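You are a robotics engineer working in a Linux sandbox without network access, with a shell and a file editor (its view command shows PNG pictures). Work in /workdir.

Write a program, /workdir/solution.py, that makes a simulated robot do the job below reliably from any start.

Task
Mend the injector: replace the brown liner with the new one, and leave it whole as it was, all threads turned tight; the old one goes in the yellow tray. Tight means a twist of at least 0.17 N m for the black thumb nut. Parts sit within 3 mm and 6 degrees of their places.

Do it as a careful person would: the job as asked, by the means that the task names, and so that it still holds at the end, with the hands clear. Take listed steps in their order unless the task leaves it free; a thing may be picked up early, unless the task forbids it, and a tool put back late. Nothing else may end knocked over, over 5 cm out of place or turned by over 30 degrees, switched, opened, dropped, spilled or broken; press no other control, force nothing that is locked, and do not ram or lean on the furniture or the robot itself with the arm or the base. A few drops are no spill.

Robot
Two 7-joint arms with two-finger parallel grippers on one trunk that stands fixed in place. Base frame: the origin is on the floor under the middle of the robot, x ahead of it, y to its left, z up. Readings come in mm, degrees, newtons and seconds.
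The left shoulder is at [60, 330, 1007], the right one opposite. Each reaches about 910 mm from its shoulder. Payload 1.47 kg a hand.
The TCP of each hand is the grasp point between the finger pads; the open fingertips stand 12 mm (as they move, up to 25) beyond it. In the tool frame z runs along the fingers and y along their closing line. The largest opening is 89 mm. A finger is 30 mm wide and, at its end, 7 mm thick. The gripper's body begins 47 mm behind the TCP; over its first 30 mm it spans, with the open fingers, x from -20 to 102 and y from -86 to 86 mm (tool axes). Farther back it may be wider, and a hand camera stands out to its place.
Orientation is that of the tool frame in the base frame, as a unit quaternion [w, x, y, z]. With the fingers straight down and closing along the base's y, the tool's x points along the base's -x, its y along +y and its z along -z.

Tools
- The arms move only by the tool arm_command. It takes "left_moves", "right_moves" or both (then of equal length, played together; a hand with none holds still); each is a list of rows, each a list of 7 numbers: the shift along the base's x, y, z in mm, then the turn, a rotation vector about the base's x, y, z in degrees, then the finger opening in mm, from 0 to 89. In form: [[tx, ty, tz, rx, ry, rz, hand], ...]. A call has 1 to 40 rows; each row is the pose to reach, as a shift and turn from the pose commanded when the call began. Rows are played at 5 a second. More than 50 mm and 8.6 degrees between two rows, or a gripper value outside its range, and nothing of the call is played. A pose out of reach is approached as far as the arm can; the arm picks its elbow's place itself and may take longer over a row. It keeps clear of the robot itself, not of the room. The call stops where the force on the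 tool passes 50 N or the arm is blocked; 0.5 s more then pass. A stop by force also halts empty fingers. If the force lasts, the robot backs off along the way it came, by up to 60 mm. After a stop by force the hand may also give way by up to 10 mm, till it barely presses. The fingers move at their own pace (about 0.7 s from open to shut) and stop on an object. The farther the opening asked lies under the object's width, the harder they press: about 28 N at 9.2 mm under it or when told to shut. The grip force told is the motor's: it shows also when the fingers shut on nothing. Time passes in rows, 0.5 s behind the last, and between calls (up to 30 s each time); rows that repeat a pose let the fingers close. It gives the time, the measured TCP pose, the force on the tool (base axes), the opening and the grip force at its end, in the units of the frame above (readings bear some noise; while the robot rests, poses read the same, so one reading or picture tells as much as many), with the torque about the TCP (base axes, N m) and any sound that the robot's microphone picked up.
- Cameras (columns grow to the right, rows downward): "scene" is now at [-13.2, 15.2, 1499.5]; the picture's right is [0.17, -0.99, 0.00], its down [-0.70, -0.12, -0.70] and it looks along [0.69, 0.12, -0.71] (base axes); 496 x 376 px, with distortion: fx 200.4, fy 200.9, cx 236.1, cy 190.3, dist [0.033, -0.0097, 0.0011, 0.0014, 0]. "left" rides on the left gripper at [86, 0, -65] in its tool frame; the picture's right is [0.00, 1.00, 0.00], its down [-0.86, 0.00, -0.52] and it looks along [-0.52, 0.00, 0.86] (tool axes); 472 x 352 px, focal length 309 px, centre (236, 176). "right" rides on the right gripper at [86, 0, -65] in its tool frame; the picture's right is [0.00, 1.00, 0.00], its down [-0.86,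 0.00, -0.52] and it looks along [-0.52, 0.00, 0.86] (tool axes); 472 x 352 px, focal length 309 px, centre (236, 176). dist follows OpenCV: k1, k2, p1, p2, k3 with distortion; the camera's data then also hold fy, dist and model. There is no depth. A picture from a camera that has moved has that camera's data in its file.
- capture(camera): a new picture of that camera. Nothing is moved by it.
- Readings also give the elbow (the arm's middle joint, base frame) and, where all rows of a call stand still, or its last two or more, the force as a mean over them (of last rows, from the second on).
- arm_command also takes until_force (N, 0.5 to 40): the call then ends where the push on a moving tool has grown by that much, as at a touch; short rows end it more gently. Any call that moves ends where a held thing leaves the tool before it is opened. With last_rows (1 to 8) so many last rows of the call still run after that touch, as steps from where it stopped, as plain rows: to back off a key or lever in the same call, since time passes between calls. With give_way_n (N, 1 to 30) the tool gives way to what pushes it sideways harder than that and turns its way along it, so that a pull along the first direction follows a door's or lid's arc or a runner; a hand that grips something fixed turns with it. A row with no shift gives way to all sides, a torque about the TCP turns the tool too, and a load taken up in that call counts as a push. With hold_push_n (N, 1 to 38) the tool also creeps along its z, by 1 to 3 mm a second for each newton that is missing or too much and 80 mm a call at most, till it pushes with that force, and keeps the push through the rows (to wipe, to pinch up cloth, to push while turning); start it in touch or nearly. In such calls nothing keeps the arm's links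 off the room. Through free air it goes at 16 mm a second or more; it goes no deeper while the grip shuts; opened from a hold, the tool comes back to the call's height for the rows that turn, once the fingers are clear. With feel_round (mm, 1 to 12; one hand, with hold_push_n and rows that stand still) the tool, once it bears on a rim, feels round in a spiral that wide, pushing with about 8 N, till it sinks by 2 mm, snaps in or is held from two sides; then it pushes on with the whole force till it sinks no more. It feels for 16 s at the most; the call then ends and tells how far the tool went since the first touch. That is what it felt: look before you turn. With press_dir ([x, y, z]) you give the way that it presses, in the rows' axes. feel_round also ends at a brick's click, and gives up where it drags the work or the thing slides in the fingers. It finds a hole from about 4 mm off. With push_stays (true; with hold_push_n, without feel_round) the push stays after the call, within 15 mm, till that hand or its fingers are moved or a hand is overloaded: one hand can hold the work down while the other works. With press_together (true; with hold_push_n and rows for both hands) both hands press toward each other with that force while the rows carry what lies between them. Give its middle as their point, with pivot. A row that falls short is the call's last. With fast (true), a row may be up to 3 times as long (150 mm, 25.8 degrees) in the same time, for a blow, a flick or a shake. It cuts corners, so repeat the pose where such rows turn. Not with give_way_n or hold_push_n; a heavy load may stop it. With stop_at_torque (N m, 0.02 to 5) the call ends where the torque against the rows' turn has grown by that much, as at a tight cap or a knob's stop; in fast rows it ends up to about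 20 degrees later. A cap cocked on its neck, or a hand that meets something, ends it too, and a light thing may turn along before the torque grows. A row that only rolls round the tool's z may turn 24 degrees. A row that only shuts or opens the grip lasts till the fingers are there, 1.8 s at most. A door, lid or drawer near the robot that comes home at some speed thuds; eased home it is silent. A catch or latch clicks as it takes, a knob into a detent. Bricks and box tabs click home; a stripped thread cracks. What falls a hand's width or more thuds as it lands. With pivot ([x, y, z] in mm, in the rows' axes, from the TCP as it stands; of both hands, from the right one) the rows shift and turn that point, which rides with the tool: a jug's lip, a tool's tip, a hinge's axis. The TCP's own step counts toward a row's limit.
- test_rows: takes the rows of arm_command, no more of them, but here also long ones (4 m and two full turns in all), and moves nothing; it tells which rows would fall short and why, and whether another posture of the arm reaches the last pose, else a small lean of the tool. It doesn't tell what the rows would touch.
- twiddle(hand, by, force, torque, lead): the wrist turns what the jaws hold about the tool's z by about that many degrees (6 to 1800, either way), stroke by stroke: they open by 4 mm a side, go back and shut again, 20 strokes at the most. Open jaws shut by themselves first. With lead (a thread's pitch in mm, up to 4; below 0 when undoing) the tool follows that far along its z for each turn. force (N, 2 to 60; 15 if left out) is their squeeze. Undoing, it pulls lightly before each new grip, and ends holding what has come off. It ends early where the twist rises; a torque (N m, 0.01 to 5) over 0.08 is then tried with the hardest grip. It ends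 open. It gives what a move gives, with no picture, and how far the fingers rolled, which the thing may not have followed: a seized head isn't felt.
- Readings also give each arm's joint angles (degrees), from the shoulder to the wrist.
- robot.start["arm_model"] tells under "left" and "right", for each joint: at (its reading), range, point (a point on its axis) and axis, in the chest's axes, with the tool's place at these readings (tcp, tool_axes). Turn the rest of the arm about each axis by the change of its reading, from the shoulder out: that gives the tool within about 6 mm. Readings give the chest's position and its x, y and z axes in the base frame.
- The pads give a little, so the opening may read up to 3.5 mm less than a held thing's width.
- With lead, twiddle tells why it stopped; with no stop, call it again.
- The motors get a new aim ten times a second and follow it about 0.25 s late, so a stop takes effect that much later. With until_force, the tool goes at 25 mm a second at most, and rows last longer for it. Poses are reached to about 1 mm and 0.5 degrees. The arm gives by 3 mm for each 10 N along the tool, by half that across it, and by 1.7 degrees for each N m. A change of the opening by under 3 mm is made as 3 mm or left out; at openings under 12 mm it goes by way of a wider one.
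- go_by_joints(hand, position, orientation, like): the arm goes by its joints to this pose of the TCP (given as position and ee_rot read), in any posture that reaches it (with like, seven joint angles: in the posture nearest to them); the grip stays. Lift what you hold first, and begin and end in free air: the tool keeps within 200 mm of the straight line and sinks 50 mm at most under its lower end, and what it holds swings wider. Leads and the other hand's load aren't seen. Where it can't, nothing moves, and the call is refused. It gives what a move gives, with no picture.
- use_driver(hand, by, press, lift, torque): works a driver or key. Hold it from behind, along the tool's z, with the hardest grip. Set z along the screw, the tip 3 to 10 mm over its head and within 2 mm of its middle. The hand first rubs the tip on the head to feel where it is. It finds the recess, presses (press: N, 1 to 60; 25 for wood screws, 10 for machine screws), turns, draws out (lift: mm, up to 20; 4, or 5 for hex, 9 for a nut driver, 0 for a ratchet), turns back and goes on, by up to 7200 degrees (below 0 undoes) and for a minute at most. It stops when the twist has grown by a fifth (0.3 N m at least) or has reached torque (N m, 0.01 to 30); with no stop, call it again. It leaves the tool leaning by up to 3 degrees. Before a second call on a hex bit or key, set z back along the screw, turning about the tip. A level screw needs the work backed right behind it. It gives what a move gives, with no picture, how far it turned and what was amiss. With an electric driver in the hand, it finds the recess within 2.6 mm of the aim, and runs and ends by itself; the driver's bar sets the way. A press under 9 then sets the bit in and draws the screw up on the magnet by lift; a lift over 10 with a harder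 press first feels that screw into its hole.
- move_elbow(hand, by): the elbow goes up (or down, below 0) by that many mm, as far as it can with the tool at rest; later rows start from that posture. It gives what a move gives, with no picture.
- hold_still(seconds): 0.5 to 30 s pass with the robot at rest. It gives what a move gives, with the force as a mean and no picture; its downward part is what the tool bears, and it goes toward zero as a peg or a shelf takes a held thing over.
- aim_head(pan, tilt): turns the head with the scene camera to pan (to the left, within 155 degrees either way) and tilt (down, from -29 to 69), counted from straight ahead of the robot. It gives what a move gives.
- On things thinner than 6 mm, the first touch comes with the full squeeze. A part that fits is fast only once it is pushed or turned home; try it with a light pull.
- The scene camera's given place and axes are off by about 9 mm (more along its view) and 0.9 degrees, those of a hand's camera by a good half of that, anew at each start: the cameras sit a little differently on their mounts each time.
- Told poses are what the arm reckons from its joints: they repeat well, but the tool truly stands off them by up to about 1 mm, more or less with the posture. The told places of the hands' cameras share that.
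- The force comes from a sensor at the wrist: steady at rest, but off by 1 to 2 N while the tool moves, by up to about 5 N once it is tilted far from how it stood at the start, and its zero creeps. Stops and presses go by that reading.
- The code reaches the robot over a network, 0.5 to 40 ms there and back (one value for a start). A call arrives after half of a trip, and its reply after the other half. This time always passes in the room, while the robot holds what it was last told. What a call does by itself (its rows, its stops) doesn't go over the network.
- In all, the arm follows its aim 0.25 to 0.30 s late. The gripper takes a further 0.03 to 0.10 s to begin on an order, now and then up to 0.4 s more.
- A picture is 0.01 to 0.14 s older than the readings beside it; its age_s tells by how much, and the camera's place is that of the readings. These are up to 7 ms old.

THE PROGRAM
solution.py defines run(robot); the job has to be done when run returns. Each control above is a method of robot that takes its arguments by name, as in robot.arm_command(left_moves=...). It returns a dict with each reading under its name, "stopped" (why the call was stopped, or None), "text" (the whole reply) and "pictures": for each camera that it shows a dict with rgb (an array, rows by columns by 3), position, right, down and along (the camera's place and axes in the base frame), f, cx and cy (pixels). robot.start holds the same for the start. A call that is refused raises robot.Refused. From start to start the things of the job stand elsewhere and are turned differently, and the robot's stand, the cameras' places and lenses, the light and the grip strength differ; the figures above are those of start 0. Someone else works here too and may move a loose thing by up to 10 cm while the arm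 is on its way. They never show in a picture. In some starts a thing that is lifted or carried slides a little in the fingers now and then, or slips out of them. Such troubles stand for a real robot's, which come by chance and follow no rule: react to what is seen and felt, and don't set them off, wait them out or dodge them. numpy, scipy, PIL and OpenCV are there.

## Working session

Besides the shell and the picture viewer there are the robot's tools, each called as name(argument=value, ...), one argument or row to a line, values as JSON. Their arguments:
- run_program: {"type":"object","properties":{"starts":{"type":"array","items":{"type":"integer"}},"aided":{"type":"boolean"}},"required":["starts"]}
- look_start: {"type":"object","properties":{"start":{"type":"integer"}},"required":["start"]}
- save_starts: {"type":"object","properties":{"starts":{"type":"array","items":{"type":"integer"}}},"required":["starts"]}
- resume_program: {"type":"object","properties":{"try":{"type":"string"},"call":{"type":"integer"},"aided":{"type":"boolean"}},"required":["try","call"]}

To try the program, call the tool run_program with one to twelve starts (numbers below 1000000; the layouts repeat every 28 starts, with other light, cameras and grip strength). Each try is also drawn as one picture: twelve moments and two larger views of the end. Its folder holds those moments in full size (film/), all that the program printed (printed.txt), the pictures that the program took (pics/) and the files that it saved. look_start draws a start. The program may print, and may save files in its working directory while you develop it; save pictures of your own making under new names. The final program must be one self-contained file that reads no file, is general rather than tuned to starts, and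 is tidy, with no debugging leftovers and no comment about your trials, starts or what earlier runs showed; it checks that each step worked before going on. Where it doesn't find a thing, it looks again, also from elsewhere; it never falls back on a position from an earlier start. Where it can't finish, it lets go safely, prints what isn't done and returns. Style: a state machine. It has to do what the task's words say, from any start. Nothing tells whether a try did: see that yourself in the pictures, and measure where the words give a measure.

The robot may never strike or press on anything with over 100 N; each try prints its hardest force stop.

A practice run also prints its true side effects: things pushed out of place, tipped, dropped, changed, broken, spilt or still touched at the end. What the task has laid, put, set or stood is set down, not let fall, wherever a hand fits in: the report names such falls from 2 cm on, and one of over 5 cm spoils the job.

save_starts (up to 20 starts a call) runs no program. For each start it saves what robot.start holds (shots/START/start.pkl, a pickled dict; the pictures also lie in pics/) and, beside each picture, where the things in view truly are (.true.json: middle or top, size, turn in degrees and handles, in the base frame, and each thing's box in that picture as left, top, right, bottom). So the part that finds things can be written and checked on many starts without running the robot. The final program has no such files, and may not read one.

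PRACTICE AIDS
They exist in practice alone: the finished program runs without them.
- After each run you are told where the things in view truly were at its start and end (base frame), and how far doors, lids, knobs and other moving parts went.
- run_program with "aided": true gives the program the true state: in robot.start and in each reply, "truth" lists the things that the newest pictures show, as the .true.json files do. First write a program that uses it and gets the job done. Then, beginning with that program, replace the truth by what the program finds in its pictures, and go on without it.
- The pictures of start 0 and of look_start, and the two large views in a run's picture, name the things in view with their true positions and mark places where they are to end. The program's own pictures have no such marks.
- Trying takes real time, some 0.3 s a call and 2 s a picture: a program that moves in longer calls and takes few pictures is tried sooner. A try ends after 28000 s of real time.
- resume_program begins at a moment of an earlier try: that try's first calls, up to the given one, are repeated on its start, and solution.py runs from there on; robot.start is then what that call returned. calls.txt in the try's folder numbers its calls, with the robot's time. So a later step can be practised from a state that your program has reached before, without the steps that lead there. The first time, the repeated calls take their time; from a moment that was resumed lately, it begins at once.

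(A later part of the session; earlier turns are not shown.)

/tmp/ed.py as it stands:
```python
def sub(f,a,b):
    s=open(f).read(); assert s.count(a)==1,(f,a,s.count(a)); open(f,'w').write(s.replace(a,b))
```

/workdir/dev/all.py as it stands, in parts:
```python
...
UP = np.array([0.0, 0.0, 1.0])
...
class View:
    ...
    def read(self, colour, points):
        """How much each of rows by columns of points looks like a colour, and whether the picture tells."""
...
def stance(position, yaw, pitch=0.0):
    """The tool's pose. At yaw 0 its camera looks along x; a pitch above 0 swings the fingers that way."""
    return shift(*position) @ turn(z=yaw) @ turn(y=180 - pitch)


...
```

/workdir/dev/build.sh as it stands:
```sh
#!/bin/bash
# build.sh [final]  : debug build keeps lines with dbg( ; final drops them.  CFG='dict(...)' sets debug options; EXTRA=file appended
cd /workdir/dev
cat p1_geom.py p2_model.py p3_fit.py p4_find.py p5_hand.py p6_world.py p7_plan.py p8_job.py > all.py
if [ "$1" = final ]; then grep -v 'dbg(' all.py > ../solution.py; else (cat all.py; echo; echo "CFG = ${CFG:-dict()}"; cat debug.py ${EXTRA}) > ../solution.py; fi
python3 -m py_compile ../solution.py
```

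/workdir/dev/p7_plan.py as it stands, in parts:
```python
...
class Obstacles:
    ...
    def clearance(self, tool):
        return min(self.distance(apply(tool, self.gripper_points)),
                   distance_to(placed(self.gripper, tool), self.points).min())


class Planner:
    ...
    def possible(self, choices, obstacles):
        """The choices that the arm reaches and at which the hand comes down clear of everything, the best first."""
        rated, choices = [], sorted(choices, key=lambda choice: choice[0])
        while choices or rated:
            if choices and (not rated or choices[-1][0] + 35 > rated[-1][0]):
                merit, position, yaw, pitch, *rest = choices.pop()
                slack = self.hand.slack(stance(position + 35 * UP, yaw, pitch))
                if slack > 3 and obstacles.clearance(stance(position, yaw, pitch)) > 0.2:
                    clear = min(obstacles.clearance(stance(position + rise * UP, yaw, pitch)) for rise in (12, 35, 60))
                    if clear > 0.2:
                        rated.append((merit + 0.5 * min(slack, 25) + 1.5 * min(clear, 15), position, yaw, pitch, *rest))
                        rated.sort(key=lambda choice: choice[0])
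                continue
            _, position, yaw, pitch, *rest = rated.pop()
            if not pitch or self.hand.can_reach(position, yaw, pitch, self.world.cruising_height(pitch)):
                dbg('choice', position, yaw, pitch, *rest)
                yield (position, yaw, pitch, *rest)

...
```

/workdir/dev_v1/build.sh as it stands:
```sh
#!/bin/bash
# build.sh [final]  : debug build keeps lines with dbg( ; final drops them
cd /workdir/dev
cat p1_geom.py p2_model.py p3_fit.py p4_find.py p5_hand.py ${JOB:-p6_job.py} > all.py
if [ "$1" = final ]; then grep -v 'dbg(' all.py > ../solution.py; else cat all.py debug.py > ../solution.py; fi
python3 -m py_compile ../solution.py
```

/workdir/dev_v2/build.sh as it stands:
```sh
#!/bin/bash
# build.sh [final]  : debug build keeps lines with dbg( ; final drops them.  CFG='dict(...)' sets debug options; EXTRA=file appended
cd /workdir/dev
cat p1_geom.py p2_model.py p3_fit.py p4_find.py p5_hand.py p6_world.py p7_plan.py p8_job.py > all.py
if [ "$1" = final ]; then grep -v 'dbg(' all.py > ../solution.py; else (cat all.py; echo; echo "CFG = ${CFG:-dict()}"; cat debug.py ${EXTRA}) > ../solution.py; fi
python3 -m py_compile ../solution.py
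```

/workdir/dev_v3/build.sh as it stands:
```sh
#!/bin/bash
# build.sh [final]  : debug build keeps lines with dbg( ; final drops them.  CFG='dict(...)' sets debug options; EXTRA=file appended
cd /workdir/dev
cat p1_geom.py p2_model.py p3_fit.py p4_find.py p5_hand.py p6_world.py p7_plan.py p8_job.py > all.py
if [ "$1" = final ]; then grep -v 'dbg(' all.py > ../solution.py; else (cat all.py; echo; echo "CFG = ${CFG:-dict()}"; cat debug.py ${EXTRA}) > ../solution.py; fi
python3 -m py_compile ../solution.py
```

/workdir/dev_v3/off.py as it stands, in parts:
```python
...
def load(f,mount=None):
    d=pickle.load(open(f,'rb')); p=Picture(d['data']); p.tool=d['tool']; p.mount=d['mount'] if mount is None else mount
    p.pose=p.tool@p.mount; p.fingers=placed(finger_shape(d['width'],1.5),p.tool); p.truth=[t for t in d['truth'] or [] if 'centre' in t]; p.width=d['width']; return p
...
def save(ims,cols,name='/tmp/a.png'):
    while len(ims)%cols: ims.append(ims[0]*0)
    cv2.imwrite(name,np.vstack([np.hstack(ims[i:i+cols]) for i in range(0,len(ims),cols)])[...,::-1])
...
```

```bash
cd /workdir/dev; python3 t_case.py 036:18:63 036:6:61 2>&1 | grep -v "^choice\|^fit\|^the \|^test" | cut -c1-400; python3 - <<'E'
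exec(open('/workdir/dev/off.py').read())
ims=[]
for s,vs in ((18,(61,63)),(6,(59,61)),(0,(68,70))):
    for v in vs:
        p=load(f'/workdir/runs/036_start{s}/v{v:03d}.pkl'); ims.append(p.rgb.astype('u1'))
save(ims,2)
E
```

```text
036:18:63 the brown liner true [724.0, 47.0, 753.0] 90 ident True [724.6   46.8  753.12] 90 reach 761 back 898
   None
   [((-60, 'black/finger@0'), 1), ((-60, 'yellow/finger@0'), 1), ((-45, 'black/finger@0'), 1), ((-45, 'yellow/finger@0'), 1), ((-30, 'black/finger@0'), 1), ((-30, 'yellow/finger@0'), 1), ((-15, 'black/finger@0'), 1), ((-15, 'yellow/finger@0'), 1), ((0, 'black/finger@0'), 1), ((0, 'reach'), 1), ((15, 'reach'), 1), ((30, 'reach'), 1)]
    NOGRASP
036:6:61 the second thumb nut true [780.0, -48.0, 763.0] 90 ident True [777.71 -48.91 759.26] 0 reach 812 back 712
   None
   [((15, 'reach'), 20), ((-15, 'reach'), 19), ((0, 'reach'), 18), ((30, 'reach'), 15), ((-30, 'reach'), 13), ((-45, 'reach'), 9), ((-60, 'reach'), 7), ((-60, 'back'), 5), ((-45, 'back'), 5), ((-30, 'back'), 2)]
    NOGRASP
```

View /tmp/a.png

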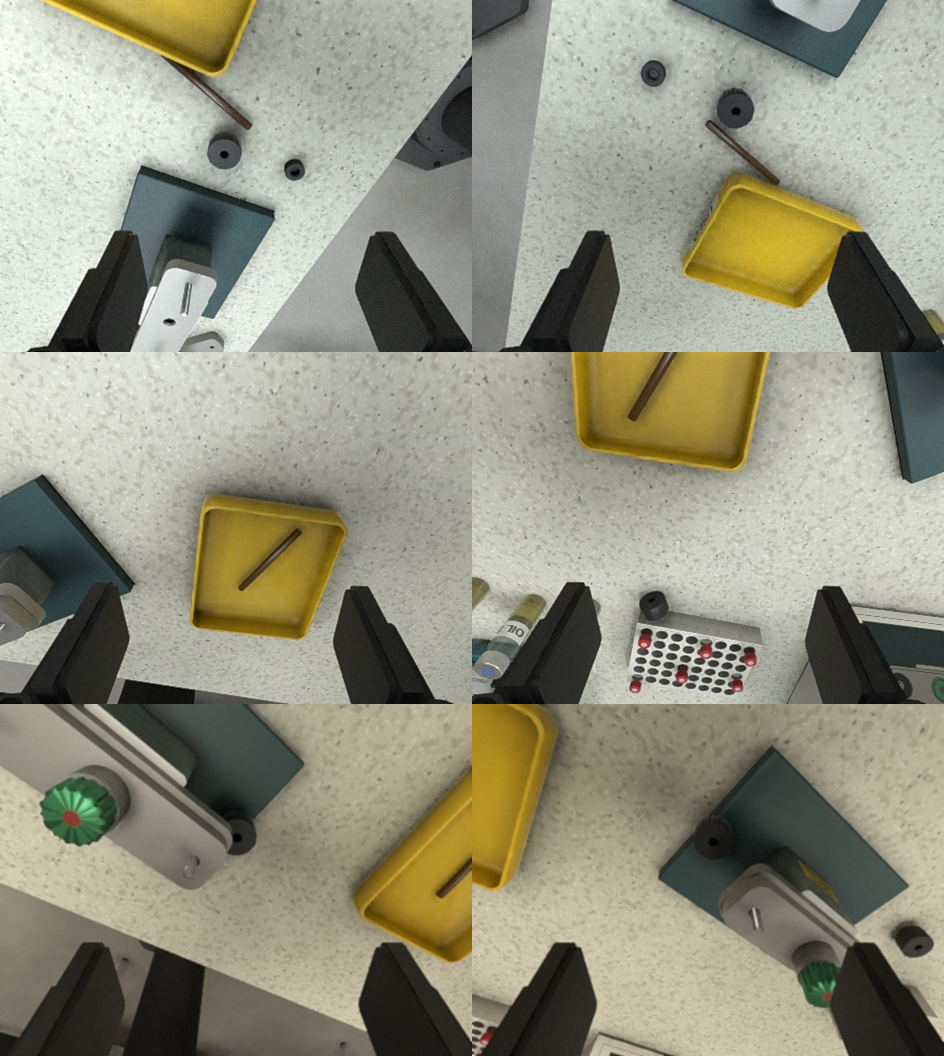

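```bash
cd /workdir/dev; awk '/^\[35[0-9] |^\[3[6-9][0-9] |^\[4[0-9][0-9] /' ../runs/036_start0/log.txt | grep "choice\|!!\|found\|held" | cut -c1-200 | head -40; sed -n '351,357p;376,388p' ../runs/036_start0/trace.txt | cut -c1-250
```

```text
[350 718s v70] found the first thumb nut astray [660.9 182.4 771.4] 0.0 -100.81
[351 718s v70] choice [660.2 177.  794.4] 82.9 15.0 15.0 True
[353 731s v70] choice [660.2 177.  794.4] 82.9 15.0 15.0 True
[356 739s v70] !! take: the fingers met something 52 mm too early
[375 763s v78] found the first thumb nut astray [660.7 182.3 771.5] 0.0 -110.34
[379 763s v78] choice [652.6 169.7 791.9] 57.46 15.0 15.0 True
[384 778s v78] choice [652.6 169.7 791.9] 57.46 15.0 15.0 True
[387 786s v78] !! take: the fingers met something 64 mm too early
[406 808s v86] found the first thumb nut astray [660.8 182.6 771.3] 0.0 -129.59
[409 808s v86] choice [665.8 168.5 791.7] 109.71 15.0 15.0 True
[413 819s v86] choice [665.8 168.5 791.7] 109.71 15.0 15.0 True
[416 829s v86] !! take: the fingers met something 55 mm too early
[435 853s v94] found the first thumb nut astray [660.6 182.5 771.5] 0.0 -92.02
[439 853s v94] choice [664.8 168.1 791.9] 106.32 15.0 15.0 True
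[444 864s v94] choice [664.8 168.1 791.9] 106.32 15.0 15.0 True
[449 876s v94] !! take: the fingers met something 49 mm too early
[468 900s v102] found the first thumb nut astray [658.8 182.6 771.7] 0.0 -141.81
[473 900s v102] choice [656.9 173.4 794.1] 78.29 15.0 15.0 True
[479 913s v102] choice [656.9 173.4 794.1] 78.29 15.0 15.0 True
[483 927s v102] held [-4.7  0.6 21.3] 24.8 15.0 False
[485 928s v102] choice [654.5 120.9 782.6] 116.28 15.0
[485 928s v102] choice [650.  130.  779.7] 71.27 0.0 0.0 True
363 capture left v072
364 748.5 arm 6x[ 0.  0.  0.  0.  0. 90. 80.] -> [660.5, 176.3, 990.3] w79.5 g0 F[-0.1, -0.2, 0.0] T[0.05, 0.0, -0.02] J[22, 30, -11, 73, 6, 77, 42] 
365 capture left v073
366 750.3 arm 6x[ 0.  0.  0.  0.  0. 90. 80.] -> [660.1, 176.7, 990.2] w79.5 g0 F[0.1, -0.3, 0.1] T[0.06, 0.01, 0.0] J[33, 32, -27, 72, 14, 79, 127] 
367 capture left v074
368 758.0 arm 4x[  1.9   5.3 -88.2  -0.2   0.1   0.4  80. ] -> [661.6, 181.6, 901.8] w79.5 g0 F[0.1, -0.1, 0.5] T[0.04, 0.02, -0.02] J[33, 35, -26, 83, 16, 66, 126] 
369 capture left v075
396 capture left v081
397 796.4 arm 6x[ 0.  0.  0.  0.  0. 90. 80.] -> [652.3, 168.9, 989.6] w80.0 g0 F[0.0, -0.1, 0.2] T[0.04, 0.0, -0.02] J[29, 30, -20, 74, 11, 78, 129] 
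398 capture left v082
399 802.5 arm 4x[  7.7  13.1 -87.6   0.2  -0.4   1.2  80. ] -> [660.8, 182.3, 902.6] w80.0 g0 F[0.2, 0.0, 0.0] T[0.01, 0.03, 0.0] J[29, 34, -20, 83, 12, 65, 128] 
400 capture left v083
401 804.3 arm 6x[  0.   0.   0.   0.   0. -90.  80.] -> [660.7, 182.2, 902.8] w80.0 g0 F[0.1, -0.2, 0.0] T[0.04, 0.02, -0.01] J[17, 32, -4, 84, 2, 64, 44] 
402 capture left v084
403 806.1 arm 6x[  0.   0.   0.   0.   0. -90.  80.] -> [661.2, 182.2, 902.4] w80.0 g0 F[0.2, 0.0, -0.2] T[0.02, 0.03, -0.02] J[5, 33, 11, 83, -6, 65, -42] 
404 capture left v085
405 807.9 arm 6x[  0.   0.   0.   0.   0. -90.  80.] -> [660.1, 182.6, 902.1] w80.0 g0 F[0.1, -0.2, 0.0] T[0.05, 0.0, -0.01] J[-6, 35, 27, 83, -16, 66, -126] 
406 capture left v086
410 819.4 arm 2x[ 0.   0.   0.   0.   0.   0.  33.9] -> [660.1, 182.6, 902.1] w33.5 g0 F[0.3, -0.3, 0.2] T[0.05, 0.05, -0.02] J[-6, 35, 27, 83, -16, 66, -126] 
414 825.0 arm 12x[  5.7 -14.1   1.6  15.2  -5.6  78.3  33.9] -> [666.3, 168.0, 904.4] w33.5 g0 F[-0.1, -0.2, 0.3] T[0.03, -0.01, -0.02] J[14, 44, 9, 63, -17, 84, -46] 
```

```bash
cd /workdir/dev; cat /tmp/ed.py; python3 - <<'E'
exec(open('/tmp/ed.py').read())
sub('p7_plan.py',"""                    clear = min(obstacles.clearance(stance(position + rise * UP, yaw, pitch)) for rise in (12, 35, 60))
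""","""                    rises = range(12, 77, 8) if pitch else (12, 35, 60)
                    clear = min(obstacles.clearance(stance(position + rise * UP, yaw, pitch)) for rise in rises)
""")
E
cat t_roll.py | head -40; time python3 t_roll.py 2>&1 | tail -25 | cut -c1-200
```

```text
def sub(f,a,b):
    s=open(f).read(); assert s.count(a)==1,(f,a,s.count(a)); open(f,'w').write(s.replace(a,b))
exec(open('/workdir/dev/t_why.py').read().split("if __name__=='__main__':\n  for s")[0])
for s in map(int,sys.argv[1:]):
    h,w,pl=setup(s,'031'); rng=np.random.default_rng(s)
    if s in(14,20,24): w.injector=shift(*(-30*heading(bearing(w.injector[:3,3]-h.shoulder))))@w.injector
    for part in w.parts[:4]:
        out,pose=cycle(h,w,pl,part,w.pose_of(part),True); part.place,part.pose='bench',pose
    for part,tilt in((w.nuts[0],90),(w.nuts[0],180),(w.nuts[0],49),(w.ring,90),(w.ring,0),(w.old,90),(w.new,90),(w.new,90),(w.head,101)):
      keep=part.place,part.pose; n=0
      while n<2:
            pose=turn(z=rng.uniform(0,360))@turn(y=tilt)@turn(z=90); c=apply(pose,corners_of(part.shape))
            pose=shift(*(w.injector[:3,3]+rng.normal(size=3)*[60,100,0]-at(c.mean(0),c[:,2].min())))@pose
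            pts=apply(pose,edges_of(part.shape)); part.place,part.pose='astray' if tilt else 'bench',pose
            sc=w.scene(part)
            if distance_to(sc,pts).min()<1 or w.room[Plan.cells(pts)].min()<1: continue
            if n:
                way=pose[:3,0]*rng.choice([-1,1]); way=at(way,0)
                ks=[k for k in np.arange(0,120,1.0) if distance_to(sc,pts+k*way).min()<1.2]
                if not ks: continue
                pose=shift(*(ks[0]*way))@pose; pts=pts+ks[0]*way; part.pose=pose
            n+=1; t0=time.time(); d=distance_to(sc,pts).min()
            out,_=cycle(h,w,pl,part,pose,not tilt); dt=time.time()-t0
            if 'ok' not in out:
                part.place,part.pose='astray',pose
                out+=' %s r%.0f d%.0f back%.0f '%(pose[:2,3].round(),apart(pose[:3,3],h.shoulder),d,w.back-pts[:,0].max())+str(Counter(r for y,p,r in why(h,w,pl,part,pose)).most_common(3))
            print(s,part.name[4:9],tilt,'touch' if n==2 else 'free ',out,'%.0fs'%dt,flush=True)
      part.place,part.pose=keep
real	0m0.333s
user	0m0.462s
sys	0m0.049s
```

```bash
cd /workdir/dev; cat p3_fit.py p4_find.py
```

```text
# ---------------------------------------------------------------- pictures and fitting shapes to them

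class Picture:
    """A picture with its camera's pose (x right, y down, z along the view)."""

    def __init__(self, data):
        self.rgb = np.asarray(data['rgb'], np.float32)
        self.focal = np.array([data['f'], data.get('fy', data['f'])], float)
        self.centre = np.array([data['cx'], data['cy']], float)
        self.dist = np.array(data.get('dist', np.zeros(5)), float)
        self.told = shift(*data['position'])
        axes = np.stack([data['right'], data['down'], data['along']], 1)
        self.told[:3, :3] = Rotation.from_matrix(axes).as_matrix()
        self.pose = self.told
        self.tool = None
        self.fingers = []

    def pixels(self, local):
        """Pixel places of points given in the camera's own frame."""
        x, y = (local[..., axis] / np.maximum(local[..., 2], 1.0) for axis in (0, 1))
        k1, k2, p1, p2, _ = self.dist
        r2 = np.minimum(x * x + y * y, 4.0)
        gain = 1 + k1 * r2 + k2 * r2 * r2
        bent = np.stack([x * gain + 2 * p1 * x * y + p2 * (r2 + 2 * x * x),
                         y * gain + p1 * (r2 + 2 * y * y) + 2 * p2 * x * y], -1)
        return bent * self.focal + self.centre + PIXEL_ORIGIN

    def project(self, points):
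        return self.pixels(apply(inverse(self.pose), points))

    def rays(self, pixels):
        flat = (np.asarray(pixels, float) - self.centre - PIXEL_ORIGIN) / self.focal
        return np.c_[flat, np.ones(len(flat))] @ self.pose[:3, :3].T

    def inside(self, pixels, margin=0.0):
        size = np.array(self.rgb.shape[1::-1]) - 1
        return ((pixels >= margin) & (pixels <= size - margin)).all(-1)

    def sample(self, pixels):
        pixels = pixels.astype(np.float32)
        return cv2.remap(self.rgb, pixels[..., 0], pixels[..., 1], cv2.INTER_LINEAR, borderMode=cv2.BORDER_REPLICATE)


def cast(picture, pixels, scene):
    """For each pixel, the index in the scene (a list of prisms with poses) of what it shows, or -1, and its depth."""
    rays, eye = picture.rays(pixels), picture.pose[:3, 3]
    depths = np.full((len(scene) + 1, len(rays)), 1e6)
    for index, (prism, pose) in enumerate(scene):
        grow = 0.05 if prism.low == prism.high else 0.0
        back = inverse(pose)
        depths[index + 1] = prism.entry(apply(back, eye), rays @ back[:3, :3].T, grow)
    return depths.argmin(0) - 1, depths.min(0)


def placed(shape, pose):
    return [(prism, pose) for prism in shape]


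def distance_to(scene, points):
    """How far each point is from the nearest prism of the scene; below 0 inside it."""
    return np.min([prism.distance(apply(inverse(pose), points)) for prism, pose in scene], 0)


def edge_samples(picture, shape, pose, others, spacing):
    """Where the shape's outline should show with clear contrast: its points in the shape's frame, the
    outward direction in the picture and the expected step of colour."""
    scene = placed(shape, pose) + others + picture.fingers
    eye = apply(inverse(pose), picture.pose[:3, 3])
    found = [(index, *prism.silhouette(eye, spacing)) for index, prism in enumerate(shape)]
    owner = np.concatenate([np.full(len(points), index) for index, points, _ in found])
    points, tangents = (np.vstack([item[k] for item in found]) for k in (1, 2))
    pixels = picture.project(apply(pose, points))
    along = picture.project(apply(pose, points + 0.1 * tangents)) - pixels
    along /= np.linalg.norm(along, axis=1)[:, None] + 1e-9
    outward = np.stack([along[:, 1], -along[:, 0]], 1)
    middles = picture.project(apply(pose, np.array([prism.middle for prism in shape])))[owner]
    outward *= np.sign(((pixels - middles) * outward).sum(1))[:, None]
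    probes = [pixels + outward * offset for offset in (-0.3, -2.0, 0.3, 3.0)]
    shown = cast(picture, np.vstack(probes), scene)[0].reshape(4, -1)
    names = np.array([prism.colour for prism, _ in scene] + ['bench'])[shown]
    keep = picture.inside(pixels, 4) & (shown[0] == owner) & (names[1] == names[0]) & (names[2] == names[3])
    steps = np.array([CONTRAST.get(pair, np.zeros(3)) for pair in zip(names[0], names[3])]).reshape(-1, 3)
    keep &= steps.any(1)
    return points[keep], outward[keep], steps[keep]


def find_edges(picture, pixels, outward, steps, radius):
    """How far outward of each pixel the edge lies, and how strong it is."""
    offsets = np.arange(-radius - 1, radius + 1.01, 0.5)
    along = np.stack([-outward[:, 1], outward[:, 0]], 1)
    line = pixels[:, None] + outward[:, None] * offsets[None, :, None]
    colours = sum(picture.sample(line + along[:, None] * side) for side in (-1, 0, 1)) / 3
    profile = (colours * steps[:, None]).sum(2)
    slope = profile[:, 2:] - profile[:, :-2]
    nearness = 1 - 0.3 * (offsets[2:-2] / radius) ** 2
    best = (slope[:, 1:-1] * nearness).argmax(1) + 1
    before, peak, after = (slope[np.arange(len(best)), best + k] for k in (-1, 0, 1))
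    fine = np.clip(0.5 * (after - before) / np.maximum(2 * peak - before - after, 1e-6), -1, 1)
    return offsets[best + 1] + 0.5 * fine, peak


def fit_edges(items, sigmas, radii, spacing=2.5, leeway=1.0):
    """Finds the numbers that lay the shapes' outlines on the pictures' edges.

    Each item is (picture, shape, others, locate); locate(numbers) gives the camera's pose and the
    shape's. The numbers start at zero and are held there loosely by their sigmas. Returns them and, for
    each item, how many of its outline's points lie within the leeway (pixels) of an edge, and how many were tried."""
    sigmas = np.array(sigmas, float)
    numbers = np.zeros(len(sigmas))

    def pixels_of(picture, locate, points, values):
        camera, pose = locate(values)
        return picture.pixels(apply(inverse(camera) @ pose, points))

    for radius in radii:
        rows, misses, weights, owners = [], [], [], []
        for index, (picture, shape, others, locate) in enumerate(items):
            picture.pose, pose = locate(numbers)
            points, outward, steps = edge_samples(picture, shape, pose, others, spacing)
            if len(points):
                pixels = pixels_of(picture, locate, points, numbers)
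                miss, strength = find_edges(picture, pixels, outward, steps, radius)
                moved = [pixels_of(picture, locate, points, numbers + 0.01 * unit) for unit in np.eye(len(numbers))]
                rows.append(np.stack([((new - pixels) * outward).sum(1) / 0.01 for new in moved], 1))
                misses.append(miss)
                weights.append(np.clip((strength - WEAK_EDGE) / (2 * WEAK_EDGE), 0, 1))
                owners.append(np.full(len(points), index))
        if not rows:
            return numbers, [(0, 0)] * len(items)
        jacobian, miss, weight, owner = np.vstack(rows), *map(np.concatenate, (misses, weights, owners))
        step = np.zeros(len(numbers))
        for scale in np.geomspace(radius, max(0.5, radius / 6), 6):
            trust = weight / (1 + ((miss - jacobian @ step) / scale) ** 2) ** 2
            step = np.linalg.solve(jacobian.T * trust @ jacobian + np.diag(sigmas ** -2),
                                   jacobian.T @ (trust * miss) - numbers / sigmas ** 2)
        numbers = numbers + step
    good = (np.abs(miss - jacobian @ step) < leeway) & (weight > 0)
    return numbers, [(good[owner == k].sum(), (owner == k).sum()) for k in range(len(items))]


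def steady_views(pictures, shape, others, pose):
    """The items of a fit in which the cameras stay, and pose(numbers) places the shape."""
    return [(picture, shape, others, lambda n, camera=picture.pose: (camera, pose(n))) for picture in pictures]


def pooled(marks):
    """The share and the count of points on an edge, over all pictures of a fit."""
    count, total = np.sum(marks, 0)
    return count / max(total, 1), int(count)


def best_of(choices):
    """Of tuples that begin with their merit, the one with the most."""
    return max(choices, key=lambda choice: choice[0])


# ---------------------------------------------------------------- finding things by colour

def colour_maps(picture):
    """For each colour, how much each pixel looks like it (0 to 1), judged against the bench's white."""
    rgb = cv2.GaussianBlur(picture.rgb, (0, 0), 0.6)
    flat = rgb[::3, ::3].reshape(-1, 3)
    level = flat.mean(1)
    white = np.median(flat[(level >= np.percentile(level, 70)) & (level <= np.percentile(level, 92))], 0)
    red, green, blue = np.moveaxis(rgb / white, 2, 0)
    light = (red + green + blue) / 3
    spread = np.maximum(np.maximum(red, green), blue) - np.minimum(np.minimum(red, green), blue)

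    def ramp(value, low, high):
        return np.clip((value - low) / (high - low), 0, 1).astype(np.float32)

    cool = (np.minimum(green, blue) - red) / (light + 0.1)
    warm, ruddy = ((red - other) / (light + 0.1) for other in (blue, green))
    pale = ramp(cv2.GaussianBlur((blue - green) / (light + 0.1), (0, 0), 0.8), 0.008, 0.022) * ramp(light, 1.0, 0.9)
    greenish = ramp((green - np.maximum(red, blue)) / (light + 0.1), 0.1, 0.22)
    smooth = cv2.medianBlur(light.astype(np.float32), 5)
    even = smooth / cv2.dilate(smooth, np.ones((15, 15), np.uint8)).clip(0.1)
    return {'teal': ramp(cool, 0.04, 0.12) * ramp(light, 0.65, 0.5) * ramp(np.abs(green - blue), 0.14, 0.08),
            'yellow': ramp((np.minimum(red, green) - blue) / (light + 0.1), 0.3, 0.5),
            'green': cv2.morphologyEx(greenish, cv2.MORPH_CLOSE, np.ones((13, 13))),
            'blue': ramp((blue - red) / (light + 0.1), 0.08, 0.3) * ramp(blue - green, 0.0, 0.05),
            'brown': ramp(warm, 0.06, 0.13) * ramp(warm, 0.74, 0.62) * ramp(ruddy, 0.03, 0.08) * ramp(red, 0.72, 0.6),
            'black': ramp(light, 0.48, 0.36) * ramp(spread / (light + 0.1), 0.2, 0.12),
            'grey': np.maximum(pale, ramp(light, 0.52, 0.42)) * ramp(spread / (light + 0.1), 0.2, 0.14),
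            'bench': ramp(light, 0.6, 0.72) * ramp(spread, 0.18, 0.12),
            'even': ramp(even, 0.82, 0.88),
            'light': ramp(light, 0.5, 1.1)}


class View:
    """A picture's colours, and how much of it the fingers and the known things cover."""

    def __init__(self, picture, scene):
        self.picture, self.maps = picture, colour_maps(picture)
        rows, columns = picture.rgb.shape[:2]
        pixels = np.stack(np.meshgrid(np.arange(0.5, columns, 2), np.arange(0.5, rows, 2)), -1)
        scene = list(scene) + picture.fingers
        shown, depth = (values.reshape(pixels.shape[:2]) for values in cast(picture, pixels.reshape(-1, 2), scene))
        self.names = np.array([prism.colour for prism, _ in scene] + ['unknown'])[shown]
        self.depth = depth.astype(np.float32)
        self.free = {}

    def read(self, colour, points):
        """How much each of rows by columns of points looks like a colour, and whether the picture tells."""
        local = apply(inverse(self.picture.pose), points)
        pixels = self.picture.pixels(local).astype(np.float32)
        if colour not in self.free:
            telling = ~np.isin(self.names, [colour, 'finger'])
            self.free[colour] = cv2.erode(self.depth * telling, np.ones((3, 3), np.uint8))
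        free = cv2.remap(self.free[colour], pixels / 2 - 0.25, None, cv2.INTER_NEAREST)
        told = (local[..., 2] > 20) & (local[..., 2] < free + 3)
        return cv2.remap(self.maps[colour], pixels, None, cv2.INTER_LINEAR), told


class Plan:
    """The colours of several pictures, laid over the part of the bench that the hand can work on."""
    CELL = 2.0
    XS, YS = np.arange(330, 900, CELL), np.arange(-480, 680, CELL)
    GRID = np.stack([*np.meshgrid(XS, YS, indexing='ij'), np.zeros((len(XS), len(YS)))], -1)

    def __init__(self, pictures, scene=()):
        self.scene = list(scene)
        self.views = [View(picture, scene) for picture in pictures]

    @classmethod
    def cells(cls, points):
        """The grid's indices of points."""
        return tuple(np.clip(np.round((points[..., axis] - values[0]) / cls.CELL).astype(int), 0, len(values) - 1)
                     for axis, values in enumerate((cls.XS, cls.YS)))

    def presence(self, colour, points, strict=0.0, untold=0.0):
        """How much points look like a colour: the pictures' mean or, the stricter, the least of them."""
        values, told = (np.array(stack) for stack in zip(*(view.read(colour, points) for view in self.views)))
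        mean = (values * told).sum(0) / np.maximum(told.sum(0), 1)
        least = np.where(told, values, 1).min(0)
        return np.where(told.any(0), mean + strict * (least - mean), untold).astype(np.float32)

    def layer(self, colour, height):
        return self.presence(colour, self.GRID + height * UP)

    def find_slab(self, colour, long, wide, height):
        """The best match of a coloured rectangle with bench round it: its score and its pose on the bench."""
        inner = self.layer(colour, BENCH + height)
        outer = self.layer('bench', BENCH + height) - inner
        span = np.arange(-60, 61) * self.CELL
        dx, dy = np.meshgrid(span, span, indexing='ij')
        best = (-1.0, None)
        for yaw in np.arange(0, 180, 4.0):
            c, s, _ = heading(yaw)
            gap = np.maximum(np.abs(dx * c + dy * s) - long / 2, np.abs(dy * c - dx * s) - wide / 2)
            bands = [((gap > low) & (gap < high)).astype(np.float32) for low, high in ((-24, -1), (1, 12))]
            score = sum(cv2.filter2D(image, -1, band / band.sum(), borderType=cv2.BORDER_CONSTANT)
                        for image, band in zip((1.4 * inner, 0.6 * outer), bands)) / 2
            cell = np.unravel_index(score.argmax(), score.shape)
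            if score[cell] > best[0]:
                best = (float(score[cell]), shift(*at(self.GRID[cell], BENCH)) @ turn(z=yaw))
        return best

    def find_rod(self, colour, low, high):
        """The best match of a thin upright rod between two heights: its score and its pose on the bench."""
        stack = [self.layer(colour, BENCH + height) for height in np.linspace(low, high, 6)]
        thin = [image - cv2.morphologyEx(image, cv2.MORPH_OPEN, np.ones((11, 11), np.uint8)) for image in stack]
        score = cv2.GaussianBlur(0.5 * (np.mean(thin, 0) + np.min(thin, 0)), (0, 0), 0.8)
        cell = np.unravel_index(score.argmax(), score.shape)
        return float(score[cell]), shift(*at(self.GRID[cell], BENCH))

    def find_block(self, place, long, wide, height):
        """The pose on the bench of a pale block that stands about at a place. Its top is lighter than its sides."""
        poses = np.array([shift(*at(place + [x, y, 0], BENCH)) @ turn(z=yaw)
                          for x, y, yaw in product((-2, 0, 2), (-2, 0, 2), range(0, 180, 2))])
        rims = [edges_of([Prism('white', slab(long + grow, wide + grow), height, height)]) for grow in (-5, 5)]
        inner, outer = (self.presence('light', np.array([apply(pose, rim) for pose in poses]), untold=0.7).mean(1)
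                        for rim in rims)
        return poses[np.argmax(inner - outer)]

    def room(self, place):
        """For each cell of the bench round a place: how far it is from anything, and from the bench's edge."""
        bare = (self.layer('bench', BENCH) > 0.5) & (self.layer('even', BENCH) > 0.62)
        bare = cv2.morphologyEx(cv2.medianBlur(bare.astype(np.uint8), 3), cv2.MORPH_OPEN, np.ones((9, 9), np.uint8))
        labels = cv2.connectedComponents(bare, connectivity=4)[1]
        near = np.linalg.norm(self.GRID - at(place, 0), axis=2) < 130
        bare = (labels == np.bincount(labels[near & (bare > 0)]).argmax()).astype(np.uint8)
        bench = cv2.fillConvexPoly(bare.copy(), cv2.convexHull(cv2.findNonZero(bare)), 1)
        return [cv2.distanceTransform(np.pad(mask, 1), cv2.DIST_L2, 5)[1:-1, 1:-1] * self.CELL
                for mask in (bare, bench)]

    def find_specks(self, colour, width, liking):
        """Places of small things of a colour that lie on the bench or on the known things, the likeliest first.
        The liking tells for each cell what is added to its score."""
        ground = self.GRID + BENCH * UP
        for prism, pose in self.scene:
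            if tilt_of(pose) < 5 and prism.colour != 'steel':
                local = apply(inverse(pose), ground)
                over = prism.distance(local * [1, 1, 0] + prism.high * UP) < 1e-6
                ground[over, 2] = np.maximum(ground[over, 2], pose[2, 3] + prism.high)
        heights = np.array([3.0, 9.0, 16.0, 24.0, 32.0, 42.0, 54.0, 68.0, 82.0, 96.0, 110.0])
        ceiling = cv2.dilate(ground[..., 2], np.ones((51, 51), np.uint8)) - ground[..., 2] + 55
        scores = []
        for height in heights:
            image = self.presence(colour, ground + height * UP, 0.5)
            image -= cv2.morphologyEx(image, cv2.MORPH_OPEN, np.ones((21, 21), np.uint8))
            scores.append(cv2.GaussianBlur(image, (0, 0), width / self.CELL / 4) * (height < ceiling) - 0.002 * height)
        levels, score = np.argmax(scores, 0), np.max(scores, 0)
        score = np.where(score > 0.25, score + liking, -np.inf)
        while np.isfinite(score.max()):
            cell = np.unravel_index(score.argmax(), score.shape)
            dbg('speck', ground[cell] + heights[levels[cell]] * UP, score[cell] - liking[cell], liking[cell])
            yield ground[cell] + heights[levels[cell]] * UP
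            score[np.linalg.norm(self.GRID - self.GRID[cell], axis=2) < 45] = -np.inf

    def find_poses(self, shape, colour, spot, tilt):
        """The two best poses in which a shape, resting on something, fills what the pictures show round a spot. The
        spot lies on the shape's part of the given colour. The shape has the given tilt or, with None, any."""
        random = np.random.default_rng(0)
        solids = [prism for prism in shape if prism.low < prism.high]
        marked, corners = [prism for prism in solids if prism.colour == colour][-1], corners_of(solids)
        cloud = random.uniform(corners.min(0) - 4, corners.max(0) + 4, (20000, 3))
        gaps = np.array([prism.distance(cloud) for prism in solids])
        gap, names = gaps.min(0), np.array([prism.colour for prism in solids])[gaps.argmin(0)]
        sideways = np.min([prism.distance(cloud * [1, 1, 0] + prism.middle * UP) for prism in solids], 0)
        beside = (sideways > 1.5) | (names == colour)
        probes = [(name, weight / len(set(names)), cloud[(names == name) & chosen][:70]) for name in sorted(set(names))
                  for weight, chosen in ((1.0, (gap > -2) & (gap < -0.5)), (-0.7, (gap > 1.5) & (gap < 4) & beside))]
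        probes.append((colour, 0.3, at(marked.middle, 0) + np.outer([marked.low + 2, marked.high - 2], UP)))
        near = [item for item in self.scene if distance_to([item], spot) < 90] + placed(WORKTOP, shift(z=BENCH))

        def score(turns, places):
            def lay(points):
                return np.einsum('nij,mj->nmi', turns.as_matrix(), points - marked.middle) + places[:, None]
            fill = sum(weight * self.presence(name, lay(points), 0.5, 0.4).mean(1) for name, weight, points in probes)
            return fill - 0.03 * np.abs(distance_to(near, lay(corners[::2])).min(1))

        count, freedom = (3000, np.ones(3)) if tilt is None else (300, UP)
        tilted, span = Rotation.from_euler('x', tilt or 0, degrees=True), marked.high - marked.low
        turns = Rotation.from_rotvec(random.normal(size=(count, 3)) * 3 * freedom) * tilted
        along = random.uniform(-0.4, 0.4, count) * span
        places = spot + random.normal(size=(count, 3)) * 3 + turns.apply(np.outer(along, UP))
        scores = score(turns, places)
        for scale, count in zip(np.geomspace(1.2, 0.08, 90), np.geomspace(min(count, 600), 40, 90).astype(int)):
            best = np.argsort(-scores)[:count]
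            turns, places, scores = turns[best], places[best], scores[best]
            steps = random.normal(size=(count, 7)) * scale * random.random((count, 3)).repeat([3, 3, 1], 1)
            new_turns = Rotation.from_rotvec(0.5 * steps[:, :3] * freedom) * turns
            new_places = places + 7 * steps[:, 3:6] + turns.apply(np.outer(steps[:, 6] * span / 2, UP))
            new_scores = score(new_turns, new_places)
            better = (new_scores > scores)[:, None]
            turns = Rotation.from_quat(np.where(better, new_turns.as_quat(), turns.as_quat()))
            places, scores = np.where(better, new_places, places), np.maximum(new_scores, scores)
        poses = [shift(*places[k]) @ turn(*turns[k].as_rotvec(degrees=True)) @ shift(*-marked.middle)
                 for k in np.argsort(-scores)]
        return poses[:1] + [pose for pose in poses if abs(pose[:3, 2] @ poses[0][:3, 2]) < 0.9][:1]
```

```bash
cd /workdir/dev; nproc; (for s in 1 3 4 7 8 10 12 15 17 19 21 26; do echo $s; done) | OMP_NUM_THREADS=1 OPENBLAS_NUM_THREADS=1 timeout 560 xargs -P 4 -I{} sh -c 'python3 t_roll.py {} > /tmp/roll_{}.txt 2>&1'; cat /tmp/roll_*.txt | grep -v "^choice\|^test" | awk '{n++; if ($0 ~ / ok/) k++} END {print k, n}'; cat /tmp/roll_*.txt | grep -v "^choice\|^test" | grep -v " ok" | cut -c1-170 | head -30; cat /tmp/roll_*.txt | grep -v "^choice\|^test" | awk '{print $NF}' | sort -n | tail -5
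```

```text
2
202 216
1 first 49 touch  NOGRASP [568. 318.] r508 d1 back189 [('teal/finger@0', 7), ('grey/finger@0', 3), ('column/body@0', 2)] 1s
1 seal  90 touch  NOGRASP [506. 282.] r449 d1 back266 [('teal/finger@0', 37)] 2s
10 brown 90 free   NOGRASP [770. -55.] r807 d39 back-53 [('back', 4), ('reach', 4), ('column/body@0', 1)] 0s
10 new l 90 free   NOGRASP [550. 154.] r521 d8 back166 [('teal/finger@0', 33), ('grey/body@0', 22), ('grey/finger@0', 12)] 2s
15 seal  90 touch  NOGRASP [528.  74.] r533 d1 back248 [('teal/finger@0', 11), ('column/body@0', 1)] 2s
17 first 49 touch  NOGRASP [556. -50.] r625 d1 back201 [('yellow/finger@0', 39)] 2s
17 seal  90 touch  NOGRASP [471.  95.] r473 d1 back288 [('teal/finger@0', 36)] 3s
19 seal  90 touch  NOGRASP [ 637. -119.] r731 d1 back179 [('reach', 6), ('yellow/finger@0', 4), ('column/body@0', 1)] 1s
21 first 49 touch  NOGRASP [519.  60.] r533 d1 back243 [('black/finger@0', 28), ('grey/body@0', 11), ('column/body@0', 4)] 2s
21 seal  90 touch  NOGRASP [579. 117.] r562 d1 back195 [('teal/finger@0', 30), ('reach', 1)] 3s
26 new l 90 touch  NOGRASP [668. 269.] r612 d0 back52 [('teal/finger@0', 25), ('reach', 10), ('back', 1)] 1s
3 first 49 touch  NOGRASP [530. 163.] r498 d1 back292 [('teal/finger@0', 31), ('column/body@0', 8), ('grey/finger@0', 5)] 2s
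3 seal  90 touch  NOGRASP [564. 225.] r515 d1 back274 [('grey/finger@0', 19), ('grey/body@0', 5), ('reach', 1)] 3s
4 seal  90 touch  NOGRASP [664.  18.] r680 d1 back56 [('teal/finger@0', 6), ('reach', 4), ('back', 2)] 2s
6s
6s
6s
6s
7s
```

```bash
cd /workdir/dev; ./build.sh final; python3 /tmp/lint.py; cp ../solution.py ../final_v4.py; wc -l ../solution.py; grep -n "dbg\|open(\|pickle\|truth\|start [0-9]" ../solution.py | head; python3 -m py_compile ../solution.py && echo compiled
```

```text
unused defs []
unread attrs set()
1833 lines; >120: 0 >130: 0 max 120
triple blanks []
no doc ['__init__', '__init__', '__init__', '__init__', '__init__', '__init__', '__init__', 'rate']
1832 ../solution.py
compiled
```

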